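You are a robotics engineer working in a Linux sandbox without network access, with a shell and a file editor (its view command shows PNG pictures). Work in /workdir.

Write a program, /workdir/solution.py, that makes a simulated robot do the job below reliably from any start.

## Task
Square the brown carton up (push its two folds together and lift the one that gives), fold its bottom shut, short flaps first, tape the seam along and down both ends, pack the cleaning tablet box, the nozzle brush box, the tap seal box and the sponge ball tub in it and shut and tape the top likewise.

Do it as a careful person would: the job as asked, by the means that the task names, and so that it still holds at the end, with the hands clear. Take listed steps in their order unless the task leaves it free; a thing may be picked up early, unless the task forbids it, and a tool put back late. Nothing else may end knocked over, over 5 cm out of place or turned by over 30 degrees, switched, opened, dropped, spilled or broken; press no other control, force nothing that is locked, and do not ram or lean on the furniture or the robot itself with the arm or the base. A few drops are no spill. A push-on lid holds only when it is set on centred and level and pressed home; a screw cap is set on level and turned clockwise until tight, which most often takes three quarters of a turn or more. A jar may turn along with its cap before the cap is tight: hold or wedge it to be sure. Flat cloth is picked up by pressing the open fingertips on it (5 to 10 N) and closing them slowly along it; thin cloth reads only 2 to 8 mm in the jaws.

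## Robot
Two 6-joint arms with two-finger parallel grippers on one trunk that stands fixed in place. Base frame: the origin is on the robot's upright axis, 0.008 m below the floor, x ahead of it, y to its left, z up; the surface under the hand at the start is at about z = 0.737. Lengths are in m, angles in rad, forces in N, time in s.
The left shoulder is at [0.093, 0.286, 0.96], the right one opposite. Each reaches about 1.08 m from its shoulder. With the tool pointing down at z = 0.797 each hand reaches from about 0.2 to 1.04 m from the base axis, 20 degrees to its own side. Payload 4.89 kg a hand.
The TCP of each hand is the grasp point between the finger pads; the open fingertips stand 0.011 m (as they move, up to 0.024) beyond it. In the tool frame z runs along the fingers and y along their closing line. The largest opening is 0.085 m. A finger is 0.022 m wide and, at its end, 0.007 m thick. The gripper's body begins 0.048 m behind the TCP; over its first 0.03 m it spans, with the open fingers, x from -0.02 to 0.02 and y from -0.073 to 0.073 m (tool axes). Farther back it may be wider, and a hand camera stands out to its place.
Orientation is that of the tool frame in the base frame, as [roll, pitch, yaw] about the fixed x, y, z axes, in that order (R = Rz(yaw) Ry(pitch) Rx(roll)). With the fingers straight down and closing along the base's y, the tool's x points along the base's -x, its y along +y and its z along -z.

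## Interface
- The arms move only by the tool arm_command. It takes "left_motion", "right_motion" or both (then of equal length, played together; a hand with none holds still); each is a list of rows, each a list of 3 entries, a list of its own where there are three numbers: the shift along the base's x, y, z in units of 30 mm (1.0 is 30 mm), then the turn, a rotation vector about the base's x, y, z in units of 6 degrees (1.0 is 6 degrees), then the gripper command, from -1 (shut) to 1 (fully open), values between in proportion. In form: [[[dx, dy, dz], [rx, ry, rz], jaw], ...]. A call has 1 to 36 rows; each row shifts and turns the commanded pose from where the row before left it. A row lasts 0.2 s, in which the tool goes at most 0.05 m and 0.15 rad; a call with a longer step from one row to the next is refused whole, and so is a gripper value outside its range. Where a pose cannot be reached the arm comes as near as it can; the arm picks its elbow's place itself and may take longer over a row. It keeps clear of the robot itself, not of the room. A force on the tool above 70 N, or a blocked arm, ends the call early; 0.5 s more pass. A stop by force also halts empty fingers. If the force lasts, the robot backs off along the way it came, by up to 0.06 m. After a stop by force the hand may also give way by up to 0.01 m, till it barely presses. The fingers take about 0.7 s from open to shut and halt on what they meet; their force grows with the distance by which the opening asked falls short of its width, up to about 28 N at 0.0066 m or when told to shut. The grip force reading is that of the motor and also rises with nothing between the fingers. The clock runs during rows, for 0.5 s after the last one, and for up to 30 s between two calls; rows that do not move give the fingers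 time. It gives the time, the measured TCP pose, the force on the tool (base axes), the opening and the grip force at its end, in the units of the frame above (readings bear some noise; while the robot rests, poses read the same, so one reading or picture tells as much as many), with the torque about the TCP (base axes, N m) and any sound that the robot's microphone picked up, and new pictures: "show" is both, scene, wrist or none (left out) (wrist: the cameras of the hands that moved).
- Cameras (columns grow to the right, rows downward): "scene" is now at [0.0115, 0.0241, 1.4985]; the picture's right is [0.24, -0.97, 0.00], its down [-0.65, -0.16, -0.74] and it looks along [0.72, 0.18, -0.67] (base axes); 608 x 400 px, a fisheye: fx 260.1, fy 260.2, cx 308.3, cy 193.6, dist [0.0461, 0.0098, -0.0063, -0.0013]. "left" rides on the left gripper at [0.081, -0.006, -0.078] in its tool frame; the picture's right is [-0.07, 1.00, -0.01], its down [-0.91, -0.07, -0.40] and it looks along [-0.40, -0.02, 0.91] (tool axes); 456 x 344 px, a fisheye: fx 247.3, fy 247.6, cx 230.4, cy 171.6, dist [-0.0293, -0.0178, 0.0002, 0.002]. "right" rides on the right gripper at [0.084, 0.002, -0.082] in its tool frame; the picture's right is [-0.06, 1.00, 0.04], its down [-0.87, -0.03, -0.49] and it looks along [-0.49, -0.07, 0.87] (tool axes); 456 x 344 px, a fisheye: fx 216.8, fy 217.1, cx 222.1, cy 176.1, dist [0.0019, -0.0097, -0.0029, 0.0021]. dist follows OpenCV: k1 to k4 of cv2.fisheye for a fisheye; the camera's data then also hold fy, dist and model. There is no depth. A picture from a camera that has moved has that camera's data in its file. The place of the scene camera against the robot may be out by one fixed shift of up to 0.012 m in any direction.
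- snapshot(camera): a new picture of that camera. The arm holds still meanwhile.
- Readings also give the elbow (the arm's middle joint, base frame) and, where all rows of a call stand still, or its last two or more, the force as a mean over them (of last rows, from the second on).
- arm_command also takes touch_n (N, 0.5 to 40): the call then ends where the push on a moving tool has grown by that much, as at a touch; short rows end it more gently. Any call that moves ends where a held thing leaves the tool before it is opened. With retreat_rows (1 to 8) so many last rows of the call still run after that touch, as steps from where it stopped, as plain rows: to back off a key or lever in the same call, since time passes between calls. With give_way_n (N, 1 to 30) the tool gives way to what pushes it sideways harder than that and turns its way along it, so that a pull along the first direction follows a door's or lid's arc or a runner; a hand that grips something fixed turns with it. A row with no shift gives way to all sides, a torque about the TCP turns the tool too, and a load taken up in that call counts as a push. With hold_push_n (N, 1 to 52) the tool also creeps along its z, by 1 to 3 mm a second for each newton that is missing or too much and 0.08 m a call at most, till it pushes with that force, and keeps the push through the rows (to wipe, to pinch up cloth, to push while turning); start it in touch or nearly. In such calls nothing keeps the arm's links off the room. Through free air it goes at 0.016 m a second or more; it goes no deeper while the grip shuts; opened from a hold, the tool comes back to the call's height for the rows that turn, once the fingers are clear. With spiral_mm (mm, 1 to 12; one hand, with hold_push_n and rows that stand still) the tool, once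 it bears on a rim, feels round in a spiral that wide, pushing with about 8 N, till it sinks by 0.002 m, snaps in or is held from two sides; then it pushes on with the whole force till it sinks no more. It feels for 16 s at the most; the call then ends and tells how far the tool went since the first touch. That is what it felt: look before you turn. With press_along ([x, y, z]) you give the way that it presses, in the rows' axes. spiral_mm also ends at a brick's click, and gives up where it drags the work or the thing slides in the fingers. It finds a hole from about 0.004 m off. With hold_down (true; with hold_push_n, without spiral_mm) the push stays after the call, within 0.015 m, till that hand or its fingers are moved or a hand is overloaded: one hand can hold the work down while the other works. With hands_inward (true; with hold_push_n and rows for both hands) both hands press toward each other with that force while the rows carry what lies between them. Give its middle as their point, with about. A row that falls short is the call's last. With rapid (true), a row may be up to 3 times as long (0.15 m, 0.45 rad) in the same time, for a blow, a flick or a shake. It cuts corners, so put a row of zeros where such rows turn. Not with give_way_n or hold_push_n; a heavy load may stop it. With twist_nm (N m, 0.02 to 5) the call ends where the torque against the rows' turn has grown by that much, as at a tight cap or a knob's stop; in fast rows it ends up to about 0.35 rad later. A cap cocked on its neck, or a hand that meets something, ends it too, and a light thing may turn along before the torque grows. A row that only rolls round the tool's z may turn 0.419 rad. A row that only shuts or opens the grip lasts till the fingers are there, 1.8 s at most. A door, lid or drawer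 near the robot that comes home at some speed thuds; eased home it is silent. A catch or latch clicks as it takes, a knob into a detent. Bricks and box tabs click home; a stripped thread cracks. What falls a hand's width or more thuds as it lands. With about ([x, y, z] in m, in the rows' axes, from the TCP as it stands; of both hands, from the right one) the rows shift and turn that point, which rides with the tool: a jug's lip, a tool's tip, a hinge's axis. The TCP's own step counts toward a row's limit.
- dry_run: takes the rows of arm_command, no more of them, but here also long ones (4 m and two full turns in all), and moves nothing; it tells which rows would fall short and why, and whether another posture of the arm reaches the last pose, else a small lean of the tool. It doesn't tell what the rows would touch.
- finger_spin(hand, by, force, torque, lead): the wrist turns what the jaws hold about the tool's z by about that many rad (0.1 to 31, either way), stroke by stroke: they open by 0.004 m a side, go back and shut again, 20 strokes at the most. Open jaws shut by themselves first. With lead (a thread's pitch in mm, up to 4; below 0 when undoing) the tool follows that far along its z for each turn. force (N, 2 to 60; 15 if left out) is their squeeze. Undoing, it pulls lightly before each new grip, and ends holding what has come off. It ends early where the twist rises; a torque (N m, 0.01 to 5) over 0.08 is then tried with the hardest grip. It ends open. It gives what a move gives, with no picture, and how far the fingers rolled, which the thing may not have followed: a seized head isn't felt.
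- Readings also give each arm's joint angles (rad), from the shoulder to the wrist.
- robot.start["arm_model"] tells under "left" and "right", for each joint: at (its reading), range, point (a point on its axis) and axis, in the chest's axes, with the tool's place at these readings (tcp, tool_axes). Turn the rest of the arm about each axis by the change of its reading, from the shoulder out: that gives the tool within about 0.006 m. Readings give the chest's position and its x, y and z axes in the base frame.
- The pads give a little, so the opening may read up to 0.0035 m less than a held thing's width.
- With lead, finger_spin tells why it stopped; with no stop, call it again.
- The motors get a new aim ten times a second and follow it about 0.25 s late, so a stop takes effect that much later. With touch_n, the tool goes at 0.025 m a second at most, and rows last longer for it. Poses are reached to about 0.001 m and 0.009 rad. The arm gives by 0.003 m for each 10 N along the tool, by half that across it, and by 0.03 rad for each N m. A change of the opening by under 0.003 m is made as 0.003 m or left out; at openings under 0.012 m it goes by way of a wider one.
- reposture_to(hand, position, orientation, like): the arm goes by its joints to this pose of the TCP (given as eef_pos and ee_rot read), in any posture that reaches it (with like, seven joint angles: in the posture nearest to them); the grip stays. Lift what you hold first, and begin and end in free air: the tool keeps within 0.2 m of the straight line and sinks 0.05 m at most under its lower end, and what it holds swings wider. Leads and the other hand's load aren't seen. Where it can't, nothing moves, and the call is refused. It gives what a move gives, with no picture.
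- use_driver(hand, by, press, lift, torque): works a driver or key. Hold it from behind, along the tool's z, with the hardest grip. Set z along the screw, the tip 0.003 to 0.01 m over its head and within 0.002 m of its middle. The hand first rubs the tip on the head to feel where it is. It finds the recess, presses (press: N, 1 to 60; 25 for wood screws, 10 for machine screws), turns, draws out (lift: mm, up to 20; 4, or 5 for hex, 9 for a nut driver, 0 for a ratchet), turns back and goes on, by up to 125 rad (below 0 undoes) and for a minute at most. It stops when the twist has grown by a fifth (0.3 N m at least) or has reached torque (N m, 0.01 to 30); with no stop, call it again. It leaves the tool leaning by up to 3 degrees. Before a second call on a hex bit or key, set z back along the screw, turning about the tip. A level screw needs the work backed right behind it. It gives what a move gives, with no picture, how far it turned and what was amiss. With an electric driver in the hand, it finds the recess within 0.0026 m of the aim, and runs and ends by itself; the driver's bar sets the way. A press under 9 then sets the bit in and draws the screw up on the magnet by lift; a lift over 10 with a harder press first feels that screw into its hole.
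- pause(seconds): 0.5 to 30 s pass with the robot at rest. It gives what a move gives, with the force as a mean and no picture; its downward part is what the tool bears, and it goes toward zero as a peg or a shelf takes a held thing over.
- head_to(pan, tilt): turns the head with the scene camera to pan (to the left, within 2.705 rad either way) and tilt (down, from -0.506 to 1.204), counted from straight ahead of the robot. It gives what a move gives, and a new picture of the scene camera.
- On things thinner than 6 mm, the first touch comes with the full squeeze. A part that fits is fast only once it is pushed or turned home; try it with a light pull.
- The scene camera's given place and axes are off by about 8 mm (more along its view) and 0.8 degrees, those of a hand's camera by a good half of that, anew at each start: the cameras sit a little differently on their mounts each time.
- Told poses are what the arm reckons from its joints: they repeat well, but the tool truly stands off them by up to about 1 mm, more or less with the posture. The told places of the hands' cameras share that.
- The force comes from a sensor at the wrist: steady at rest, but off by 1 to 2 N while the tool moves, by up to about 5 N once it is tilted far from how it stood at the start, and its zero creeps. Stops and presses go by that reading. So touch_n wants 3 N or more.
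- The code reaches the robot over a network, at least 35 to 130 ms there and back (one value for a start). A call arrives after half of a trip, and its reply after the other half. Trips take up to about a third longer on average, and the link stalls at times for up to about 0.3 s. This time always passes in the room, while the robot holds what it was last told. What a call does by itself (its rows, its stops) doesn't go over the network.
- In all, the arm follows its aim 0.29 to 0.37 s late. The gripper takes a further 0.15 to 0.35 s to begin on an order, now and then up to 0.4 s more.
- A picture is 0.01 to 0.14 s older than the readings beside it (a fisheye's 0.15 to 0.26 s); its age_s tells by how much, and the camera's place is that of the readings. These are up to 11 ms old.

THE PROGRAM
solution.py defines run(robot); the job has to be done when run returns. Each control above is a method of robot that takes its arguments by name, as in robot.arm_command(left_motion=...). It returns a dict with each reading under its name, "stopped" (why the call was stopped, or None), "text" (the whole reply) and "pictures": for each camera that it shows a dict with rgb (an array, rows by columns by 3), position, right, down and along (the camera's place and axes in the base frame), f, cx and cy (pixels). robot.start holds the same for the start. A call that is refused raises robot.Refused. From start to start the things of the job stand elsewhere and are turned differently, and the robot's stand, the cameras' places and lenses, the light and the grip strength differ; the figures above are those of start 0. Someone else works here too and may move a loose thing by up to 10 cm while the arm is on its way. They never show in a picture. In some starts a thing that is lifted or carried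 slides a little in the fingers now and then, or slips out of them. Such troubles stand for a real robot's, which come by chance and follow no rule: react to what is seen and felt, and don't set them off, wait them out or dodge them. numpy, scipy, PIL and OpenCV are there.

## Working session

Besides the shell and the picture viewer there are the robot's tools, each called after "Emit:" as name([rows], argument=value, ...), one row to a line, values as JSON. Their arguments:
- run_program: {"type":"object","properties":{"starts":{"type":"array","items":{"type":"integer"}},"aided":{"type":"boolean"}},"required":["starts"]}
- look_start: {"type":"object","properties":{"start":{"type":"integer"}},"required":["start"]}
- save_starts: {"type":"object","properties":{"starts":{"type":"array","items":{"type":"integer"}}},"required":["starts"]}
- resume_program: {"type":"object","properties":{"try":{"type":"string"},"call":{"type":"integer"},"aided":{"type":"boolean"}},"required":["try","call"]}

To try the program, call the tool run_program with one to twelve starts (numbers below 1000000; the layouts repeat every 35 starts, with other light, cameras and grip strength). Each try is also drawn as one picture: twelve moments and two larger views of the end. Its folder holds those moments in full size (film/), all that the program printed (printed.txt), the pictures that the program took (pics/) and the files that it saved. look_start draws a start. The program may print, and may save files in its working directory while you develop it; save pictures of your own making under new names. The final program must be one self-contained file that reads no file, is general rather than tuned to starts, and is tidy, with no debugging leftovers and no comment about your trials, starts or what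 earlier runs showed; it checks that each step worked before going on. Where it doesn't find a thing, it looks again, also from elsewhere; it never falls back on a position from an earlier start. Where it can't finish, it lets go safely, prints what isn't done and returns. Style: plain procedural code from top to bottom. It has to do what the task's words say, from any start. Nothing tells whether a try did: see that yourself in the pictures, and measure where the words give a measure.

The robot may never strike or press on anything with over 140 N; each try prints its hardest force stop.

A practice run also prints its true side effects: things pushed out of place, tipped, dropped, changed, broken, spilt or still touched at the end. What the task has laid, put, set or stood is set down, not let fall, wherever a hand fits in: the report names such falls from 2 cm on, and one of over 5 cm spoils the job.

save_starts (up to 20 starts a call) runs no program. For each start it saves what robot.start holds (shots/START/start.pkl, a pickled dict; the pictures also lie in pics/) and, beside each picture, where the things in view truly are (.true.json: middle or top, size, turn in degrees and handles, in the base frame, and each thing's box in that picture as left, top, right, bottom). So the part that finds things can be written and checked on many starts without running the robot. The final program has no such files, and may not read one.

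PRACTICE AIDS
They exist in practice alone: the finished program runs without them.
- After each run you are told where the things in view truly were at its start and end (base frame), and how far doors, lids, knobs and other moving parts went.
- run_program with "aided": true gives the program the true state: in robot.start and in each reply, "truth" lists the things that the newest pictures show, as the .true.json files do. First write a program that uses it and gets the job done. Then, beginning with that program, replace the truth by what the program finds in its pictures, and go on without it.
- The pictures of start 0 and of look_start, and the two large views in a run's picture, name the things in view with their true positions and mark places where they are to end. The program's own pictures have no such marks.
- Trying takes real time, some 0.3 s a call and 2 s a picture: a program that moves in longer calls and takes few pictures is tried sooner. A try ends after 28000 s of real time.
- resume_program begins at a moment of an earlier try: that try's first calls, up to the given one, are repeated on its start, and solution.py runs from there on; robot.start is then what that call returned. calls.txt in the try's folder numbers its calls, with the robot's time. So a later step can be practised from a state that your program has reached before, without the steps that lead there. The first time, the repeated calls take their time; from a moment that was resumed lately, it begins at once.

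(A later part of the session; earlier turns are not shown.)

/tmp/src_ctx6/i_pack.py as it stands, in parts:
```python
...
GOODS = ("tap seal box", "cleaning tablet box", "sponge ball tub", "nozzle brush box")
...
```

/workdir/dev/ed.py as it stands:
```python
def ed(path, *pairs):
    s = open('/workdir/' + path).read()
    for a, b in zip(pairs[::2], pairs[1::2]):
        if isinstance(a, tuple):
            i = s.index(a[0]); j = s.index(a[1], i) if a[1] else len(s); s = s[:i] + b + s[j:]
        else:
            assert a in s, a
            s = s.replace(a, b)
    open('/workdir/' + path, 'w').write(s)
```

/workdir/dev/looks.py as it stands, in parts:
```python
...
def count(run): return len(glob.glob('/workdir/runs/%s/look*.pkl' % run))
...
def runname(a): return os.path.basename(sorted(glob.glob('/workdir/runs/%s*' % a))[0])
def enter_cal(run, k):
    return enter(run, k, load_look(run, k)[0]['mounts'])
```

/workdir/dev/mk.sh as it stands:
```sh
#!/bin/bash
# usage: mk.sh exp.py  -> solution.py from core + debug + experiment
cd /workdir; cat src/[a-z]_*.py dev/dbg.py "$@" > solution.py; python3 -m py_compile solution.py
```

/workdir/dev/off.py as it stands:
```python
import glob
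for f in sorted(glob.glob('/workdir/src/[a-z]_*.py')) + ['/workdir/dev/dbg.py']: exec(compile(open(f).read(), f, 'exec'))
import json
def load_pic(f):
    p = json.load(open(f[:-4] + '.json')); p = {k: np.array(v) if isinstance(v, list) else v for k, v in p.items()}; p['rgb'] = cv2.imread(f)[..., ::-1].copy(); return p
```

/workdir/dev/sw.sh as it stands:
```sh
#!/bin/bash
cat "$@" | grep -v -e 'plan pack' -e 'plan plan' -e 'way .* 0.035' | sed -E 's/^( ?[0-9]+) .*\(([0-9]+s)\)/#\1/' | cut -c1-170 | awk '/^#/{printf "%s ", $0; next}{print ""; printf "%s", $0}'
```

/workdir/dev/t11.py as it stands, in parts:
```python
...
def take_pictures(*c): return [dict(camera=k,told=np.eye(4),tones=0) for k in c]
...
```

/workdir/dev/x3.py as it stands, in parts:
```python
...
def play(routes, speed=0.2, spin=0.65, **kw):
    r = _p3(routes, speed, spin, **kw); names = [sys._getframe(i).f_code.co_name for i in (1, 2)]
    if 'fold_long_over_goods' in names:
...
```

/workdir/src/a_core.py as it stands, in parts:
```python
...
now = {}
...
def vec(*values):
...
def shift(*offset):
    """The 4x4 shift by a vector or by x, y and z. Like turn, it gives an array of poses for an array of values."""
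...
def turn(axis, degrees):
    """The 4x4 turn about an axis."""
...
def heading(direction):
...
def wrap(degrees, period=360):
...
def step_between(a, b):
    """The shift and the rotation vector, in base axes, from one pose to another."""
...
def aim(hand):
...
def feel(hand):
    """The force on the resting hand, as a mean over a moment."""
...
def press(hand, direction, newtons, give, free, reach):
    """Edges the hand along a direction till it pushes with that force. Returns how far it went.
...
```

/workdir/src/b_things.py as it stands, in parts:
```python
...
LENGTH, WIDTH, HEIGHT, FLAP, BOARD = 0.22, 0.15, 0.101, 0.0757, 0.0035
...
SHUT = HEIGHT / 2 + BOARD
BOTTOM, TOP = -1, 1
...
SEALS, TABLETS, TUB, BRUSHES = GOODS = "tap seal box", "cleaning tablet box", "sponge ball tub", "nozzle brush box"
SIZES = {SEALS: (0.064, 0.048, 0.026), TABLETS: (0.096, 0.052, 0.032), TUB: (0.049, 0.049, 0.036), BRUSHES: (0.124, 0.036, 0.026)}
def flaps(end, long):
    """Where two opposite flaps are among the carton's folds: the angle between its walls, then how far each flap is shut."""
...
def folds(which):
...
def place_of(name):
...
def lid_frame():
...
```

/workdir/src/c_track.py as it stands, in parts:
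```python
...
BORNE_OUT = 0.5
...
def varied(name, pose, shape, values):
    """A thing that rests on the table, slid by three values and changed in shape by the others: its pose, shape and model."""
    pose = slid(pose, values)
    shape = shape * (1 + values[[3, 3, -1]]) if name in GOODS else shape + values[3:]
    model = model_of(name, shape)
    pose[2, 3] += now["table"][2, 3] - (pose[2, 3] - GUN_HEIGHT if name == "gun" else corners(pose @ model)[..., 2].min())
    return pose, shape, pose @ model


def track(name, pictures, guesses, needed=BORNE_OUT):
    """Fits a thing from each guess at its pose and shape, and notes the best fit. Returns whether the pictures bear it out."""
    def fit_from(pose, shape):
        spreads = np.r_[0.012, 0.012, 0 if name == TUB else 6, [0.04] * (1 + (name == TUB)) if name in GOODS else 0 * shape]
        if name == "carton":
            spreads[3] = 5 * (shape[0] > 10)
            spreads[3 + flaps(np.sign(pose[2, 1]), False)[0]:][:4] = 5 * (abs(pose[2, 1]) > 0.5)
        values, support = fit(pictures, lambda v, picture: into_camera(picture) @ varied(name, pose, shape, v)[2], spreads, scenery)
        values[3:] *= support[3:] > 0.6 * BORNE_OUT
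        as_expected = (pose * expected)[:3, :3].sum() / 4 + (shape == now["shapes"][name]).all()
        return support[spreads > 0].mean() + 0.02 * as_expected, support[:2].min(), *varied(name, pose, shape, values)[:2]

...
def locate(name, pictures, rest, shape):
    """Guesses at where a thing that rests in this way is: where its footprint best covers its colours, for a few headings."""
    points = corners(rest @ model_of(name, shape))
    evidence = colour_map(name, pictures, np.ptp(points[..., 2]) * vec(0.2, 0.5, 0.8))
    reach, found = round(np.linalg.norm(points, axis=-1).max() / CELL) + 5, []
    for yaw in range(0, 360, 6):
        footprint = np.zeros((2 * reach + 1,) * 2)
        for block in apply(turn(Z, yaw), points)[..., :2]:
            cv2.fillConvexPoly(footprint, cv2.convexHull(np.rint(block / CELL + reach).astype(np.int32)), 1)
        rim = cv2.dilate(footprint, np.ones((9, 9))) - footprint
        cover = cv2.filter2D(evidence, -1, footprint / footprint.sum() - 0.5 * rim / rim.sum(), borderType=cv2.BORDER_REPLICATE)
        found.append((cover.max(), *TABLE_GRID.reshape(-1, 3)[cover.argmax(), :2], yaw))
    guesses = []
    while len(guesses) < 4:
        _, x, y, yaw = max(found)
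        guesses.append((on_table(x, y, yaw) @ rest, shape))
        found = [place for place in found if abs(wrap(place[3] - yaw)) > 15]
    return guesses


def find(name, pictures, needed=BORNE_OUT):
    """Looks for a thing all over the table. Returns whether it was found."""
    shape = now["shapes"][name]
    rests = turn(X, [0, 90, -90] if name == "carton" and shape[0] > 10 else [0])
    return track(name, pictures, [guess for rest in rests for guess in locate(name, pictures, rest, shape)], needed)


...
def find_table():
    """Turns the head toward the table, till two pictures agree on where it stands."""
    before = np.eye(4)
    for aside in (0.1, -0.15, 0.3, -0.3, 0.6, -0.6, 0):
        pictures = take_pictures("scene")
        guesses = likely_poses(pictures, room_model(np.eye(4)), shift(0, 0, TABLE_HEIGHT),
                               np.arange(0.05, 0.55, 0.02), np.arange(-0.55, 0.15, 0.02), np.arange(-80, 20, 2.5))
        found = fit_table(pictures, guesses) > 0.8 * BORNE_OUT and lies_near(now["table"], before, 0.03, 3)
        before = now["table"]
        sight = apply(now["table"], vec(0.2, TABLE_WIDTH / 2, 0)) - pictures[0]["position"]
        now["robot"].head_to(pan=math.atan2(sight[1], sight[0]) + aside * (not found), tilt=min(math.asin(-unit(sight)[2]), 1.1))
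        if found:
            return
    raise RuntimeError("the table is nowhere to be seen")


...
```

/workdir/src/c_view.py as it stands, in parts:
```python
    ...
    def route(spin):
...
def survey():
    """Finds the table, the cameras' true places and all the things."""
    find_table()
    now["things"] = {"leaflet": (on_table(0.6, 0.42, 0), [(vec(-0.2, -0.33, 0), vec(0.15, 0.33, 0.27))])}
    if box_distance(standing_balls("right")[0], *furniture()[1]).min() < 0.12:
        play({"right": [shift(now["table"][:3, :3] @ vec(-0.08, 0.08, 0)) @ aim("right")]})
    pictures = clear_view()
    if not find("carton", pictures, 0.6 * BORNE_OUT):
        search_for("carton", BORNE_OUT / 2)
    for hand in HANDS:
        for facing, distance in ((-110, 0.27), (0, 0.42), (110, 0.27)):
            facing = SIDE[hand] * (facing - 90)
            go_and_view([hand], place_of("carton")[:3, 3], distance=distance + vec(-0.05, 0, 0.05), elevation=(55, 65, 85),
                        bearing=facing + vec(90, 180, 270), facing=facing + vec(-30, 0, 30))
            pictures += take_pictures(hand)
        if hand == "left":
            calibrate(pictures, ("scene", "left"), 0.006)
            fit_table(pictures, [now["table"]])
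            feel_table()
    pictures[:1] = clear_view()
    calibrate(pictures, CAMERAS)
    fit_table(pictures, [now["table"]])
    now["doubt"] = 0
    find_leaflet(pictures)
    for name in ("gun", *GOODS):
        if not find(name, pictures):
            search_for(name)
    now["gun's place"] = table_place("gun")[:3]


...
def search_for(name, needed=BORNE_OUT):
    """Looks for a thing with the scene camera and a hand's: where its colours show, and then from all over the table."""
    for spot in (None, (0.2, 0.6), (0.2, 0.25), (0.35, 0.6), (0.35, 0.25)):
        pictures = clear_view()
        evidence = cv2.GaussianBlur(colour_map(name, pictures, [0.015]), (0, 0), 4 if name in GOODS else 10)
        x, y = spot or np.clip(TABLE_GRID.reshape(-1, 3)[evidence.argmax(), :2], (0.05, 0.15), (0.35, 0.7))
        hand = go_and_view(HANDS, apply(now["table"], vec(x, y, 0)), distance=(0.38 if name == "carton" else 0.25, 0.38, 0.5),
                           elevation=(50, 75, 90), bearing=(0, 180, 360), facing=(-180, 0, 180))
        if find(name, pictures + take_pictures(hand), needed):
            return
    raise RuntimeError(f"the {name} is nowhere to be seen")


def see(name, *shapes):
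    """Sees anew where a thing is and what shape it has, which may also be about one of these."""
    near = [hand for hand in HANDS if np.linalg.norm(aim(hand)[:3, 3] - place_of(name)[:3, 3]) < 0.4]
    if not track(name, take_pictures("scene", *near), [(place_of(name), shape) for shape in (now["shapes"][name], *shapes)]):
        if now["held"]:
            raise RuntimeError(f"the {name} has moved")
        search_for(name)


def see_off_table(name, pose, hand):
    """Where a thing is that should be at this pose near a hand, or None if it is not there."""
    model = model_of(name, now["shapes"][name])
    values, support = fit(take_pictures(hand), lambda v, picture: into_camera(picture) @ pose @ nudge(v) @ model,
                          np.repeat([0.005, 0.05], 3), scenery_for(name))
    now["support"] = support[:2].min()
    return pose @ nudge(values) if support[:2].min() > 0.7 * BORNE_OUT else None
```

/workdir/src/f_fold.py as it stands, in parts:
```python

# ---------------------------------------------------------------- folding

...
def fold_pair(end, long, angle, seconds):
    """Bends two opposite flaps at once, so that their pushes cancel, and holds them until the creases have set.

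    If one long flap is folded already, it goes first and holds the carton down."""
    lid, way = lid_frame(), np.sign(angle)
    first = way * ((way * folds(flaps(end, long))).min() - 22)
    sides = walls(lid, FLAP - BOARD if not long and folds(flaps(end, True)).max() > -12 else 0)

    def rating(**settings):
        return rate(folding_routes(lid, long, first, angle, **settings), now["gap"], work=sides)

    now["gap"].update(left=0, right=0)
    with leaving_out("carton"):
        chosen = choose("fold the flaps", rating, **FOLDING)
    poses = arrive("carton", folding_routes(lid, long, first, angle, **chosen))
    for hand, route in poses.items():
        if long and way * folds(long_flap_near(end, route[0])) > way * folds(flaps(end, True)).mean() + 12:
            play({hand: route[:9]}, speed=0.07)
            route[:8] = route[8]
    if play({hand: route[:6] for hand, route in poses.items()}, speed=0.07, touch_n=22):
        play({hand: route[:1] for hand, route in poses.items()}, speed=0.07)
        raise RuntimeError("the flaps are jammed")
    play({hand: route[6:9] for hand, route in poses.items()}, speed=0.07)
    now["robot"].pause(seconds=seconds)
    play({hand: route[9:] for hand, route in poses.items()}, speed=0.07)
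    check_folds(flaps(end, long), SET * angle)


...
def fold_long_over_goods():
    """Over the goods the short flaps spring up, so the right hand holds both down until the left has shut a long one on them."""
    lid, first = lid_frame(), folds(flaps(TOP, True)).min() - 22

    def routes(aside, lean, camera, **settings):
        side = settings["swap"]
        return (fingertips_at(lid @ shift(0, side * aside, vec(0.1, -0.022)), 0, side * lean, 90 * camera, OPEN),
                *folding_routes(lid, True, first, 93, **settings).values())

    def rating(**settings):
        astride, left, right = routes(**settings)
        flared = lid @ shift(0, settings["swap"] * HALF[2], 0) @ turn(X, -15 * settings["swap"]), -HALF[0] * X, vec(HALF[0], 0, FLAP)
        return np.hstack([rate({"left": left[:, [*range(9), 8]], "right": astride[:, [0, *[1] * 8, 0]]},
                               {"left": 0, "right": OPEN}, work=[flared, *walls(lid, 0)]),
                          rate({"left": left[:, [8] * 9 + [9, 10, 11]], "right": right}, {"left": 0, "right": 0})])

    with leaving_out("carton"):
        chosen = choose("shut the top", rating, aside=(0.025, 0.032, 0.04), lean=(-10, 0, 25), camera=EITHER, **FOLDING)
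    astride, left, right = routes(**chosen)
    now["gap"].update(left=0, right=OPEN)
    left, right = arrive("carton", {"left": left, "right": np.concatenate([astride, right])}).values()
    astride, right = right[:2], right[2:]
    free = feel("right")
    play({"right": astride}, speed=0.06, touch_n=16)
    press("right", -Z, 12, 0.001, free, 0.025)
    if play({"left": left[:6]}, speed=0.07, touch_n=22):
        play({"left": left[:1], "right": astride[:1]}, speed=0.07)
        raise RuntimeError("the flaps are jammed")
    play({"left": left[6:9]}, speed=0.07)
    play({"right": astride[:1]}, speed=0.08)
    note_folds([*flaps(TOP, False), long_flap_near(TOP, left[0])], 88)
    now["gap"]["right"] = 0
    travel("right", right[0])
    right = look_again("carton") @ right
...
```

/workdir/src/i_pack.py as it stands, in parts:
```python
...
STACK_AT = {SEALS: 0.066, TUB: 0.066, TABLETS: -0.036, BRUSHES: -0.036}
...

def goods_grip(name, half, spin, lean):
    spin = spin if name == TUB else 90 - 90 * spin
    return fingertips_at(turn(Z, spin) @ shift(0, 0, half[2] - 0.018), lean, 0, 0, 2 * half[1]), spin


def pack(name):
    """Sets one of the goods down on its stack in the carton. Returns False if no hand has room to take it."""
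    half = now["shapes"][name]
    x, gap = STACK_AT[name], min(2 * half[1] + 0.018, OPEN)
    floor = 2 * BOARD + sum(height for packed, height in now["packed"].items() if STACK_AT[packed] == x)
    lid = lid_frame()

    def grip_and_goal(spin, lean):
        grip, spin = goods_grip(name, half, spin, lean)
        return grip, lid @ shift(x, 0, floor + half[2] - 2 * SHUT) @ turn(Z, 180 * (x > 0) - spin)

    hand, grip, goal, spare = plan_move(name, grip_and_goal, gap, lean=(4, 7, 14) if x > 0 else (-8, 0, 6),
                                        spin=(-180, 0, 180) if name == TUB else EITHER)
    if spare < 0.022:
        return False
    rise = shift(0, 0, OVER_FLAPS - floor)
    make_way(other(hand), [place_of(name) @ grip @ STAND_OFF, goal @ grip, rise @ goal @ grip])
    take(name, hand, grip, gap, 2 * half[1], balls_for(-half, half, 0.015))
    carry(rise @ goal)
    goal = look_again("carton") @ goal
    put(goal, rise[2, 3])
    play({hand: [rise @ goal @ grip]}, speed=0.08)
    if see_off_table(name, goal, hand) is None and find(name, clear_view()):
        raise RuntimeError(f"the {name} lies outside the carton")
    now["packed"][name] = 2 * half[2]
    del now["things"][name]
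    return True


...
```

Emit:
resume_program(try="095_start119", call=461, aided=true)

```text
start 119: the program ran to its end; ended at 1256 s after 62 calls; force stops 0; side effects: none; picture: runs/099_start119/film.png
truly, at the start (base frame, m): cleaning tablet box middle [0.859, 0.186, 0.756], turned 164.0 degrees; brown carton inside top [0.676, 0.048, 0.818], turned -142.0 degrees; nozzle brush box middle [0.987, 0.055, 0.753], turned 105.0 degrees; tap seal box middle [0.96, 0.221, 0.753], turned 127.0 degrees; sponge ball tub middle [1.029, 0.15, 0.758], turned 45.0 degrees; red tape gun middle [0.501, -0.317, 0.769], turned -1.0 degrees; brown carton back top flap middle [0.64, -0.15, 0.75], turned to 0.0 degrees (shut 90.0, open 0.0); brown carton back wall middle [0.586, -0.08, 0.75], turned to 178.0 degrees (shut 90.0, open 0.0); brown carton right bottom flap middle [0.506, -0.035, 0.744], turned to -0.0 degrees (shut 90.0, open 0.0); brown carton back bottom flap middle [0.531, -0.01, 0.75], turned to 0.0 degrees (shut 90.0, open 0.0); brown carton left bottom flap middle [0.679, 0.101, 0.748], turned to 0.0 degrees (shut 90.0, open 0.0); brown carton front bottom flap middle [0.649, 0.082, 0.741], turned to 0.0 degrees (shut 90.0, open 0.0); brown carton left wall middle [0.731, 0.034, 0.748], turned to 2.0 degrees (shut 90.0, open 0.0); brown carton front top flap middle [0.758, -0.058, 0.741], turned to 0.0 degrees (shut 90.0, open 0.0); brown carton left top flap middle [0.784, -0.033, 0.748], turned to 0.0 degrees (shut 90.0, open 0.0)
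truly, at the end (base frame, m): brown carton middle [0.6, -0.146, 0.792], turned -145.0 degrees; brown carton back top flap middle [0.527, -0.046, 0.867], turned to 50.4 degrees (shut 90.0, open 0.0); brown carton front top flap middle [0.584, -0.123, 0.868], turned to 49.3 degrees (shut 90.0, open 0.0); brown carton left top flap middle [0.615, -0.041, 0.841], turned to 87.2 degrees (shut 90.0, open 0.0); brown carton right top flap middle [0.495, -0.127, 0.841], turned to 87.3 degrees (shut 90.0, open 0.0); brown carton back wall middle [0.51, -0.022, 0.792], turned to 90.5 degrees (shut 90.0, open 0.0); brown carton left wall middle [0.646, -0.019, 0.792], turned to 89.5 degrees (shut 90.0, open 0.0); brown carton right wall middle [0.464, -0.149, 0.792], turned to 89.5 degrees (shut 90.0, open 0.0); red tape gun middle [0.378, -0.245, 0.769], turned -67.0 degrees
truly, parts that move: brown carton back top flap turns from 90 (shut) to 0 (open) degrees: 0 at the start, -42.4 to 87.3 on the way, 50.4 at the end; brown carton back wall turns from 90 (shut) to 0 (open) degrees: 178 at the start, 45 to 178 on the way, 90.5 at the end; brown carton right bottom flap turns from 90 (shut) to 0 (open) degrees: -0 at the start, -0 to 147.3 on the way, 89.7 at the end; brown carton back bottom flap turns from 90 (shut) to 0 (open) degrees: 0 at the start, -1.9 to 90.3 on the way, 90 at the end; brown carton left bottom flap turns from 90 (shut) to 0 (open) degrees: 0 at the start, 0 to 147.7 on the way, 89.7 at the end; brown carton front bottom flap turns from 90 (shut) to 0 (open) degrees: 0 at the start, 0 to 90.3 on the way, 90 at the end; brown carton left wall turns from 90 (shut) to 0 (open) degrees: 2 at the start, 2 to 135 on the way, 89.5 at the end; brown carton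 front top flap turns from 90 (shut) to 0 (open) degrees: 0 at the start, -42.1 to 85.2 on the way, 49.3 at the end
S12@1 fold_ ['right'] car [ -0.  -1. -54.] L [-0.3 -0.6  1.9] R [0.2 0.8 4. ] z -21 [103. 103. -22. -22.]
press ['right'] car [ -0.  -1. -54.] L [-0.5 -0.6  1.7] R [1.5 0.4 3.6] z -28 [109. 109. -22. -22.]
press ['right'] car [ -0.  -1. -54.] L [-0.2 -0.3  1.9] R [ 1.5 -0.2  9.9] z -33 [114. 112. -22. -22.]
fold_ ['left'] car [ -0.   0. -52.] L [ 0.6 -6.9  2.5] R [1.4 3.8 9.3] z -33 [114. 112. -22.  29.]
fold_ ['left'] car [ -0.   0. -54.] L [ 2. -5.  6.] R [0.8 1.9 7.4] z -34 [114. 112. -22.  86.]
fold_ ['right'] car [ -0.   1. -54.] L [ 2.1 -4.   5.5] R [ 0.2  0.2 -0.8] z 100 [ 89.  90. -22.  86.]
trave ['right'] car [ -0.   1. -54.] L [ 1.8 -3.4  5.4] R [ 1.1  0.5 -0.5] z 102 [ 89.  90. -22.  86.]
fold_ ['right'] car [  1.  -5. -54.] L [ 1.9 -3.2  4.4] R [-1.   4.9  5.2] z 17 [90. 90. 85. 87.]
fold_ ['left', 'right'] car [  1.  -5. -54.] L [ 0.5 -1.6  0.5] R [ 0.5  1.1 -0.8] z 113 [87. 87. 49. 50.]
The carton is packed and taped.
```

```bash
cd /workdir && export OMP_NUM_THREADS=1 OPENBLAS_NUM_THREADS=1 && python3 - <<'E'
exec(open('dev/ed.py').read())
ed('src/f_fold.py',
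'''            play({hand: route[:9]}, speed=0.07)
            route[:8] = route[8]
''', '''            play({hand: [*route[:9], shift(0, 0, -0.006) @ route[8]]}, speed=0.07)
            route[:9] = aim(hand)
''',
'''    """Over the goods the short flaps spring up, so the right hand holds both down until the left has shut a long one on them."""
    lid, first = lid_frame(), folds(flaps(TOP, True)).min() - 22
''', '''    """The right hand presses both short flaps on the goods while the left shuts a long one; then the left holds for the right."""
    lid, first = lid_frame(), folds(flaps(TOP, True)).min() - 22
    depth = 2 * SHUT - max(map(stack_top, STACK_AT.values()))
''',
'vec(0.1, -0.022)', 'vec(0.1, -depth)', 'first, 93, **settings', 'first, 99, **settings',
'''    free = feel("right")
    play({"right": astride}, speed=0.06, touch_n=16)
    press("right", -Z, 12, 0.001, free, 0.025)
    if play({"left"''', '''    if play({"right": astride}, speed=0.06, touch_n=22) or play({"left"''')
ed('src/i_pack.py',
'''    floor = 2 * BOARD + sum(height for packed, height in now["packed"].items() if STACK_AT[packed] == x)
    lid = lid_frame()
''', '''    lid, floor = lid_frame(), stack_top(x)
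''',
'def goods_grip', '''def stack_top(x):
    return 2 * BOARD + sum(height for name, height in now["packed"].items() if STACK_AT[name] == x)


def goods_grip''')
ed('src/c_view.py',
'''        if find(name, pictures + take_pictures(hand), needed):
            return
''', '''        pictures += take_pictures(hand)
        if find(name, pictures, needed):
            return pictures
''',
'''where its colours show, and then from all over the table."""''', '''where its colours show, then all over the table. Returns the pictures."""''',
('''    if not track(name, take_pictures("scene", *near)''', 'def see_off_table'),
'''    pictures, shapes = take_pictures("scene", *near), (now["shapes"][name], *shapes)
    guesses = [(place_of(name), shape) for shape in shapes]
    if not track(name, pictures, guesses + (guess_anew(name, pictures) if name in GOODS else [])):
        if now["held"]:
            raise RuntimeError(f"the {name} has moved")
        pictures = search_for(name)
        track(name, pictures, [(place_of(name), shape) for shape in shapes])


''')
ed('src/c_track.py',
('def find(name', '# ------'), '''def guess_anew(name, pictures):
    """Guesses at a thing's pose and shape that do not go by where it was."""
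    shape = vec(*SIZES[name]) / 2 if name in GOODS else now["shapes"][name]
    rests = turn(X, [0, 90, -90] if name == "carton" and shape[0] > 10 else [0])
    guesses = [guess for rest in rests for guess in locate(name, pictures, rest, shape)]
    if name in (SEALS, TABLETS, BRUSHES):
        guesses += [(guesses[0][0] @ turn(Z, 90), shape)] + locate(name, pictures, rests[0], shape[[0, 2, 1]])[:2]
    return guesses


def find(name, pictures, needed=BORNE_OUT):
    """Looks for a thing all over the table. Returns whether it was found."""
    return track(name, pictures, guess_anew(name, pictures), needed)


''',
'for yaw in range(0, 360, 6):', 'for yaw in range(0, 180 if name in GOODS else 360, 6):')
E
cat dev/v6.py; ls runs | tail -22 | tr '\n' ' '
```

```text
# replays the looks of a run with the present tracker
exec(open('/workdir/dev/looks.py').read())
run = runname(sys.argv[1]); _fit = fit; SUP = []
def fit(*a):
    v, s = _fit(*a); SUP.append(s[a[2] > 0]); return v, s
for k in [int(a) for a in sys.argv[2:]] or range(1, count(run) + 1):
    x, ps, T = enter_cal(run, k); name = x['what']
    if 'see see' not in x['by']: continue
    shapes = x.get('shapes', ()); SUP.clear()
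    if 'shapes' not in x and k > 1 and name == 'carton':
        b = load_look(run, k - 1)[0]['shapes'][name]; w = np.nonzero(np.abs(b - now['shapes'][name])[1:] > 20)[0] + 1; shapes = [with_folds(i, b[i]) for i in w]
    ok = track(name, ps, [(place_of(name), s) for s in (now['shapes'][name], *shapes)])
    d = step_between(T[name][0], place_of(name))[0] * 1000 if name in T else vec()
    print(k, name[:3], ok, d.round(1), (now['shapes'][name] - T[name][1]).round(0).astype(int) if name == 'carton' and name in T else '', *[(100 * s).astype(int) for s in SUP])
085_start92 086_start10 087_start19 088_start19 089_start19 090_start19 091_start19 092_start19 095_start10 095_start108 095_start119 095_start34 095_start92 096_start10 097_start92 098_start200 098_start201 098_start202 098_start203 098_start204 098_start205 099_start119 
```

```bash
cd /workdir && export OMP_NUM_THREADS=1 OPENBLAS_NUM_THREADS=1 && cat > dev/v9.py <<'E'
# replays the looks at goods
exec(open('/workdir/dev/looks.py').read())
_fit = fit; SUP = []
def fit(*a):
    v, s = _fit(*a); SUP.append(s[a[2] > 0].mean()); return v, s
def rep(k, name, ok, T):
    if name not in T: return
    d = step_between(T[name][0], place_of(name))[0] * 1000; a = wrap(heading(place_of(name)[:3, 0]) - heading(T[name][0][:3, 0]), 180) * (name != TUB)
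    e = (now['shapes'][name] - T[name][1]) * 2000; S = np.array(SUP); m = S[:-2].max() - S[-2:].max()
    if not ok or np.abs(d).max() > 3 or abs(a) > 4 or np.abs(e).max() > 3.5 or m < .08 and name != TUB: print(' ', k, name[:3], ok, d.round(), round(a), e.round(), (100 * S).astype(int))
for run in sys.argv[1:]:
    run = runname(run); print(run); P = []; TT = {}
    for k in range(3, count(run) + 1):
        x, ps, T = enter_cal(run, k); name = x['what']
        if 'stand' not in now: P += ps; TT.update(T); continue
        if P:
            P = P[1:]; keep = dict(now['things']), dict(now['shapes'])
            for g in GOODS: now['things'].pop(g)
            for g in GOODS: SUP.clear(); ok = find(g, P); rep('survey', g, ok, TT) if ok else print('  survey', g, 'not found')
            P = []; now['things'], now['shapes'] = keep
        if name in GOODS and 'see see' in x['by']:
            SUP.clear(); rep(k, name, track(name, ps, [(place_of(name), now['shapes'][name])] + guess_anew(name, ps)), T)
E
time (python3 dev/v9.py 095_start10 095_start119 095_start108 > /tmp/a.log 2>&1 & python3 dev/v9.py 095_start34 095_start92 > /tmp/b.log 2>&1; wait); cat /tmp/a.log /tmp/b.log
```

```text
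095_start10
  survey noz True [-0. -0.  0.] 0 [-5. -1. -1.] [86 87 87 87 57 65 67]
095_start119
  survey tap True [ 2.  2. -1.] 1 [-3. -3. -1.] [67 68 67 52 47 52 60]
  survey spo True [ 5.  1. -1.] 0 [-1. -1. -1.] [63 63 63 63]
  55 noz True [ 1. -1. -0.] -1 [-2. -1. -1.] [64 64 63 56 42 10 61 48]
  56 noz True [ 2. -1. -0.] 0 [-1. -0. -0.] [65 68 66 65 36 13 68 55]
  57 noz True [ 1. -1. -0.] 0 [-1. -0. -0.] [69 70 55 68 29 11 58 63]
095_start108
true_K resid 0.12831839845350212
  survey noz True [-2.  1. -1.] 0 [-4. -2. -1.] [66 64 65 40 27 57 57]
095_start34
095_start92
  survey tap True [-1. -1. -2.] -1 [-4. -2. -2.] [73 73 72 49 56 51 48]
  survey noz True [  7. -12.   0.] 0 [-27. -16.   2.] [62 63 61 62 38 64 66]
real	1m0.802s
user	1m29.553s
sys	0m10.620s
```

```bash
cd /workdir && export OMP_NUM_THREADS=1 OPENBLAS_NUM_THREADS=1 && python3 - <<'E'
exec(open('dev/ed.py').read())
ed('src/c_track.py',
'shape * (1 + values[[3, 3, -1]])', 'shape * (1 + 0.12 * np.tanh(values[[3, 3, -1]] / 0.12))',
'''        as_expected = (pose * expected)[:3, :3].sum() / 4 + (shape == now["shapes"][name]).all()
        return support[spreads > 0].mean() + 0.02 * as_expected, support''',
'''        same_shape = np.allclose(shape, now["shapes"][name], rtol=0.15)
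        bonus = 0.005 * (pose * expected)[:3, :3].sum() + same_shape * (0.07 if name in GOODS else 0.02)
        return support[spreads > 0].mean() + bonus, support''')
E
(python3 dev/v9.py 095_start10 095_start119 095_start108 > /tmp/a.log 2>&1 & python3 dev/v9.py 095_start34 095_start92 > /tmp/b.log 2>&1; wait); cat /tmp/a.log /tmp/b.log; (SEED=1 Q=.02 timeout 400 python3 dev/t11.py 22 26 > /tmp/a.log 2>&1); dev/sw.sh /tmp/a.log; dev/mk.sh dev/hy.py
```

```text
095_start10
  survey noz True [-0. -0.  0.] 0 [-5. -1. -1.] [86 87 87 87 56 65 67]
095_start119
  survey tap True [ 2.  2. -1.] 0 [-3. -3. -1.] [67 68 68 52 47 51 60]
  survey spo True [ 5.  1. -1.] 0 [-1. -1. -1.] [63 63 63 63]
  55 noz True [ 1. -0. -0.] -1 [-2. -0. -1.] [64 64 62 59 39 11 61 49]
  56 noz True [ 2. -1. -0.] 0 [-1. -0. -0.] [66 68 52 66 37 12 62 55]
095_start108
true_K resid 0.12831839845350212
  survey noz True [-1.  1. -0.] 1 [-2. -1. -0.] [65 64 64 40 29 56 58]
095_start34
095_start92
  survey tap True [-1. -1. -2.] -1 [-4. -2. -2.] [73 73 72 49 50 51 49]
  survey noz True [-0.  1. -1.] 0 [-2. -1. -1.] [62 63 61 62 38 63 66]
#22 
  plan fold_long_over_goods  0.012@1/22  | 0r.work=0.012@1 0b.arms=0.014@7
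  [186] model: ['arms 0.009'] fold_long_over_goods 117#26 
  plan fold_long_over_goods  0.012@1/22  | 0r.work=0.012@1 0b.arms=0.013@7
  [191] model: ['arms 0.008'] fold_long_over_goods 117
  [192] model: ['arms 0.012'] fold_long_over_goods 118
```

```bash
cd /workdir && export OMP_NUM_THREADS=1 OPENBLAS_NUM_THREADS=1 && python3 - <<'E'
exec(open('dev/ed.py').read())
ed('src/f_fold.py', 'turn(X, -15 * settings["swap"])', 'turn(X, -23 * settings["swap"])')
E
(SEED=1 Q=.024 timeout 400 python3 dev/t11.py 22 26 > /tmp/a.log 2>&1); dev/sw.sh /tmp/a.log; dev/mk.sh dev/hy.py
```

```text
#22 
  plan lay_out_work  0.021@11/37 x=0.11 y=0.30 yaw=-144 ahead=-0.04 ahead=-21 ahead=-4 aside=-0.07 aside=33 aside=39 aside=63 | 1l.room=0.021@7 3l.room=0.021@7 3l.reach=0
  plan draw_tape  0.021@10/18 ahead=-0.05 ahead=-18 ahead=-3 aside=0.00 aside=1 aside=30 aside=87 | 1l.room=0.021@7 1l.reach=0.021@7
  plan clamp_and_move  0.022@10/12 lrock=-53 llean=21 lcame=1 rrock=-60 rlean=20 rcame=1 | 0r.joints=0.022@10
  plan fold_long_over_goods  0.012@1/22  | 0r.work=0.012@1
  plan draw_tape  0.021@10/18 ahead=-0.05 ahead=-18 ahead=-2 aside=0.01 aside=-0.19 aside=31 aside=82 | 1l.room=0.021@7#26 
  plan fold_long_over_goods  0.012@1/22  | 0r.work=0.012@1
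```

```bash
cd /workdir && export OMP_NUM_THREADS=1 OPENBLAS_NUM_THREADS=1 && python3 - <<'E'
exec(open('dev/ed.py').read())
ed('src/f_fold.py', 'vec(0.1, -depth)', 'vec(0.1, 0.008 - depth, -depth)', 'lean=(-10, 0, 25)', 'lean=(-20, 0, 20)', 'right[:2], right[2:]', 'right[:3], right[3:]')
E
(SEED=1 Q=.03 timeout 400 python3 dev/t11.py 22 26 5 13 > /tmp/a.log 2>&1); grep -e fold_long -e FAIL /tmp/a.log; dev/mk.sh dev/hy.py
```

```text
  plan fold_long_over_goods  0.015@1/22  | 0r.work=0.015@1
  [187] model: ['arms 0.011'] fold_long_over_goods 118
  plan fold_long_over_goods  0.018@1/22  | 0r.work=0.018@1
  plan fold_long_over_goods  0.019@1/22  | 0r.work=0.019@1
  plan fold_long_over_goods  0.016@1/22  | 0r.work=0.016@1
```

Emit:
run_program(starts=[200,201,108,210,211,212,214,215,216,217,218,219], aided=true)

```text
start 200: the program ran to its end; ended at 1545 s after 614 calls; force stops 0; side effects: none; picture: runs/100_start200/film.png
truly, at the start (base frame, m): cleaning tablet box middle [0.783, 0.129, 0.744], turned 50.0 degrees; brown carton inside top [0.687, -0.034, 0.807], turned -143.0 degrees; nozzle brush box middle [0.936, -0.098, 0.741], turned 50.0 degrees; tap seal box middle [0.987, 0.017, 0.741], turned -72.0 degrees; sponge ball tub middle [0.845, 0.064, 0.746], turned -176.0 degrees; red tape gun middle [0.408, -0.338, 0.757], turned -54.0 degrees; brown carton right bottom flap middle [0.515, -0.112, 0.733], turned to -0.0 degrees (shut 90.0, open 0.0); brown carton back bottom flap middle [0.54, -0.088, 0.739], turned to 0.0 degrees (shut 90.0, open 0.0); brown carton back wall middle [0.593, -0.159, 0.739], turned to 178.0 degrees (shut 90.0, open 0.0); brown carton back top flap middle [0.646, -0.23, 0.739], turned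 to 0.0 degrees (shut 90.0, open 0.0); brown carton front bottom flap middle [0.661, 0.002, 0.73], turned to 0.0 degrees (shut 90.0, open 0.0); brown carton left bottom flap middle [0.691, 0.019, 0.737], turned to 0.0 degrees (shut 90.0, open 0.0); brown carton front top flap middle [0.767, -0.141, 0.73], turned to 0.0 degrees (shut 90.0, open 0.0); brown carton left wall middle [0.742, -0.049, 0.737], turned to 2.0 degrees (shut 90.0, open 0.0)
truly, at the end (base frame, m): brown carton middle [0.703, -0.176, 0.781], turned -142.0 degrees
truly, parts that move: brown carton right bottom flap turns from 90 (shut) to 0 (open) degrees: -0 at the start, -0 to 146.8 on the way, 89.7 at the end; brown carton back bottom flap turns from 90 (shut) to 0 (open) degrees: 0 at the start, -1.8 to 90.3 on the way, 90 at the end; brown carton back wall turns from 90 (shut) to 0 (open) degrees: 178 at the start, 45 to 178 on the way, 89.9 at the end; brown carton back top flap turns from 90 (shut) to 0 (open) degrees: 0 at the start, -41.2 to 91.9 on the way, 90.3 at the end; brown carton front bottom flap turns from 90 (shut) to 0 (open) degrees: 0 at the start, 0 to 90.3 on the way, 90 at the end; brown carton left bottom flap turns from 90 (shut) to 0 (open) degrees: 0 at the start, 0 to 146.4 on the way, 89.7 at the end; brown carton front top flap turns from 90 (shut) to 0 (open) degrees: 0 at the start, -40.9 to 90.3 on the way, 90.3 at the end; brown carton left wall turns from 90 (shut) to 0 (open) degrees: 2 at the start, 2 to 135 on the way, 90.1 at the end
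S0@1   L11 lea 0.34
table 0.7283 S1@56 S2@57 S3@71   plan plan  -0.026@11/20 side=1 twist=-1 camer=1 sway=7 roll=1 about=1 along=-0.01 slant=-20 | 0l.reach=-0.026@11
S4@125 S5@145 S6@188   tape 0.1 0.14 0.37 rip 11 snap 1
S7@263 S8@298   plan pack tap -0.054@1/6 side=-1 lean=14 spin=1 | 1l.reach=-0.054@1
[324] L41 pack_next/<genexpr>/pack/take/play/play Trouble while packing the goods: a move was cut short: stopped in row 3 (right hand): the held thing left the tool; the commanded pose is now the measured one
  plan pack tap -0.054@1/6 side=-1 lean=14 spin=1 | 1l.reach=-0.054@1
S9@354   plan pack tap -0.054@1/6 side=-1 lean=14 spin=1 | 1l.reach=-0.054@1
  [363] ['heard: thud']
[363] L46 pack_next/<genexpr>/pack/carry/travel/play/play Trouble while packing the goods: a move was cut short: stopped in row 18 (right hand): the held thing left the tool; the commanded pose is now the measured one
  L47 noz 0.54 moved(-116 34 -0|75)
  plan pack tap -0.054@1/6 side=-1 lean=14 spin=1 | 1l.reach=-0.054@1
S10@393   plan pack tap -0.054@1/6 side=-1 lean=14 spin=1 | 1l.reach=-0.054@1
S11@440 S12@466 S13@505   [560] ['heard: rip, snap, rip']
  tape 0.19 0.22 0.41 rip 11 snap 2
S14@581 S15@610 The carton is packed and taped.

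start 201: the program ran to its end; ended at 1503 s after 585 calls; force stops 0; side effects: none; picture: runs/100_start201/film.png
truly, at the start (base frame, m): cleaning tablet box middle [0.906, 0.288, 0.751], turned 62.0 degrees; brown carton inside top [0.707, 0.083, 0.815], turned -132.0 degrees; nozzle brush box middle [1.064, 0.162, 0.748], turned 49.0 degrees; tap seal box middle [0.856, 0.184, 0.748], turned 115.0 degrees; sponge ball tub middle [1.025, 0.268, 0.755], turned 17.0 degrees; red tape gun middle [0.532, -0.207, 0.765], turned -34.0 degrees; brown carton back bottom flap middle [0.574, 0.0, 0.747], turned to 0.0 degrees (shut 90.0, open 0.0); brown carton back wall middle [0.64, -0.059, 0.747], turned to 178.0 degrees (shut 90.0, open 0.0); brown carton back top flap middle [0.707, -0.118, 0.747], turned to 0.0 degrees (shut 90.0, open 0.0); brown carton front bottom flap middle [0.674, 0.112, 0.738], turned to 0.0 degrees (shut 90.0, open 0.0); brown carton left bottom flap middle [0.7, 0.136, 0.744], turned to 0.0 degrees (shut 90.0, open 0.0); brown carton left wall middle [0.763, 0.079, 0.744], turned to 2.0 degrees (shut 90.0, open 0.0); brown carton front top flap middle [0.806, -0.006, 0.738], turned to 0.0 degrees (shut 90.0, open 0.0); brown carton left top flap middle [0.827, 0.023, 0.744], turned to 0.0 degrees (shut 90.0, open 0.0)
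truly, at the end (base frame, m): brown carton middle [0.69, 0.107, 0.788], turned 41.0 degrees; red tape gun middle [0.531, -0.206, 0.765], turned -34.0 degrees; brown carton left wall middle [0.656, -0.024, 0.789], turned to 89.6 degrees (shut 90.0, open 0.0); brown carton front top flap middle [0.715, 0.078, 0.839], turned to 90.3 degrees (shut 90.0, open 0.0); brown carton back top flap middle [0.766, 0.02, 0.839], turned to 90.3 degrees (shut 90.0, open 0.0); brown carton back wall middle [0.791, -0.009, 0.789], turned to 90.4 degrees (shut 90.0, open 0.0); brown carton right top flap middle [0.797, 0.097, 0.835], turned to 90.0 degrees (shut 90.0, open 0.0)
truly, parts that move: brown carton back bottom flap turns from 90 (shut) to 0 (open) degrees: 0 at the start, -1.9 to 90.4 on the way, 90 at the end; brown carton back wall turns from 90 (shut) to 0 (open) degrees: 178 at the start, 45 to 178 on the way, 90.4 at the end; brown carton back top flap turns from 90 (shut) to 0 (open) degrees: 0 at the start, -42.1 to 90.3 on the way, 90.3 at the end; brown carton front bottom flap turns from 90 (shut) to 0 (open) degrees: 0 at the start, 0 to 90.4 on the way, 90 at the end; brown carton left bottom flap turns from 90 (shut) to 0 (open) degrees: 0 at the start, 0 to 149.9 on the way, 89.7 at the end; brown carton left wall turns from 90 (shut) to 0 (open) degrees: 2 at the start, 2 to 135 on the way, 89.6 at the end; brown carton front top flap turns from 90 (shut) to 0 (open) degrees: 0 at the start, -40.7 to 91.6 on the way, 90.3 at the end; brown carton left top flap turns from 90 (shut) to 0 (open) degrees: 0 at the start, 0 to 112.7 on the way, 90 at the end
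S0@1   L11 lea 0.28
table 0.7361 S1@56 S2@57 S3@72 S4@124 S5@145 S6@191   tape 0.11 0.13 0.47 rip 11 snap 1
S7@263 S8@294 S9@335 S10@356   plan pack spo 0.005@1/6 side=-1 lean=14 spin=166 | 1l.room=0.005@1 1l.joints=0.007@1
  plan pack noz -0.137@0/6 side=-1 lean=-8 spin=1 | 1l.reach=-0.137@0
  L51 off-table spo 0.50
S11@398   plan pack noz -0.137@0/6 side=-1 lean=-8 spin=1 | 1l.reach=-0.137@0
S12@442   [468] model: ['arms 0.010'] fold_long_over_goods 1610
  [469] model: ['arms 0.011'] play 257
S13@482   [531] ['heard: rip, rip, snap, rip']
  tape 0.08 0.09 0.44 rip 12 snap 2
S14@554 S15@583 The carton is packed and taped.

start 108: the program ran to its end; ended at 1579 s after 601 calls; force stops 1, the hardest at 84 N; side effects: none; picture: runs/100_start108/film.png
truly, at the start (base frame, m): cleaning tablet box middle [0.824, 0.355, 0.738], turned -162.0 degrees; brown carton inside top [0.704, 0.207, 0.801], turned -124.0 degrees; nozzle brush box middle [1.026, 0.304, 0.735], turned 156.0 degrees; tap seal box middle [0.822, 0.51, 0.735], turned -113.0 degrees; sponge ball tub middle [0.908, 0.414, 0.742], turned -101.0 degrees; brown carton right bottom flap middle [0.567, 0.076, 0.727], turned to -0.0 degrees (shut 90.0, open 0.0); brown carton back bottom flap middle [0.584, 0.107, 0.734], turned to 0.0 degrees (shut 90.0, open 0.0); brown carton back wall middle [0.657, 0.057, 0.734], turned to 178.0 degrees (shut 90.0, open 0.0); red tape gun middle [0.583, -0.136, 0.752], turned 18.0 degrees; brown carton back top flap middle [0.73, 0.008, 0.734], turned to 0.0 degrees (shut 90.0, open 0.0); brown carton front bottom flap middle [0.668, 0.231, 0.725], turned to 0.0 degrees (shut 90.0, open 0.0); brown carton left bottom flap middle [0.691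, 0.258, 0.731], turned to 0.0 degrees (shut 90.0, open 0.0); brown carton left wall middle [0.761, 0.21, 0.731], turned to 2.0 degrees (shut 90.0, open 0.0); brown carton front top flap middle [0.815, 0.131, 0.725], turned to 0.0 degrees (shut 90.0, open 0.0); brown carton left top flap middle [0.831, 0.163, 0.731], turned to 0.0 degrees (shut 90.0, open 0.0)
truly, at the end (base frame, m): brown carton middle [0.788, 0.102, 0.775], turned -138.0 degrees; red tape gun middle [0.585, -0.135, 0.752], turned 18.0 degrees; brown carton right wall middle [0.654, 0.085, 0.775], turned to 90.1 degrees (shut 90.0, open 0.0); brown carton right top flap middle [0.683, 0.11, 0.822], turned to 90.0 degrees (shut 90.0, open 0.0); brown carton front top flap middle [0.763, 0.13, 0.826], turned to 90.3 degrees (shut 90.0, open 0.0); brown carton front bottom flap middle [0.763, 0.13, 0.725], turned to 90.0 degrees (shut 90.0, open 0.0); brown carton back top flap middle [0.712, 0.188, 0.826], turned to 90.2 degrees (shut 90.0, open 0.0); brown carton back bottom flap middle [0.712, 0.188, 0.725], turned to 90.0 degrees (shut 90.0, open 0.0); brown carton back wall middle [0.686, 0.217, 0.775], turned to 89.9 degrees (shut 90.0, open 0.0)
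truly, parts that move: brown carton right bottom flap turns from 90 (shut) to 0 (open) degrees: -0 at the start, -0 to 148.2 on the way, 89.7 at the end; brown carton back bottom flap turns from 90 (shut) to 0 (open) degrees: 0 at the start, -1.9 to 90.3 on the way, 90 at the end; brown carton back wall turns from 90 (shut) to 0 (open) degrees: 178 at the start, 45 to 178 on the way, 89.9 at the end; brown carton back top flap turns from 90 (shut) to 0 (open) degrees: 0 at the start, -44 to 91.8 on the way, 90.2 at the end; brown carton front bottom flap turns from 90 (shut) to 0 (open) degrees: 0 at the start, 0 to 90.3 on the way, 90 at the end; brown carton left bottom flap turns from 90 (shut) to 0 (open) degrees: 0 at the start, 0 to 147.2 on the way, 89.7 at the end; brown carton left wall turns from 90 (shut) to 0 (open) degrees: 2 at the start, 2 to 135 on the way, 90.1 at the end; brown carton front top flap turns from 90 (shut) to 0 (open) degrees: 0 at the start, -38.6 to 90.3 on the way, 90.3 at the end
S0@1   [36] STOP stopped in row 35 (right hand): the force on the tool passed its limit at 84 N (the readings are from after the stop); the commanded pose is now the measured one
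[36] L7 survey/go_and_view/travel/play/play Trouble while finding the things: a move was cut short: stopped in row 35 (right hand): the force on the tool passed its limit at 84 N (the readings are from after the stop); the commanded pose is now the measured one
  L18 lea 0.26
table 0.7226 S1@93 S2@94 S3@109   plan plan  0.010@1/20 side=1 twist=-1 camer=1 sway=12 roll=1 about=1 along=0.00 slant=6 | 0l.things=0.010@1
  L24 car 0.74 moved(14 -11 -0|1)
S4@166 S5@184 S6@229   tape 0.14 0.17 0.33 rip 11 snap 1
S7@298   [321] model: ['arms 0.012'] put 1235
S8@329 S9@367 S10@388   L52 spo 0.62 moved(-21 90 0|60)
[392] L52 pack_next/<genexpr>/pack/take/close_on/arrive/look_again Trouble while packing the goods: the sponge ball tub has moved
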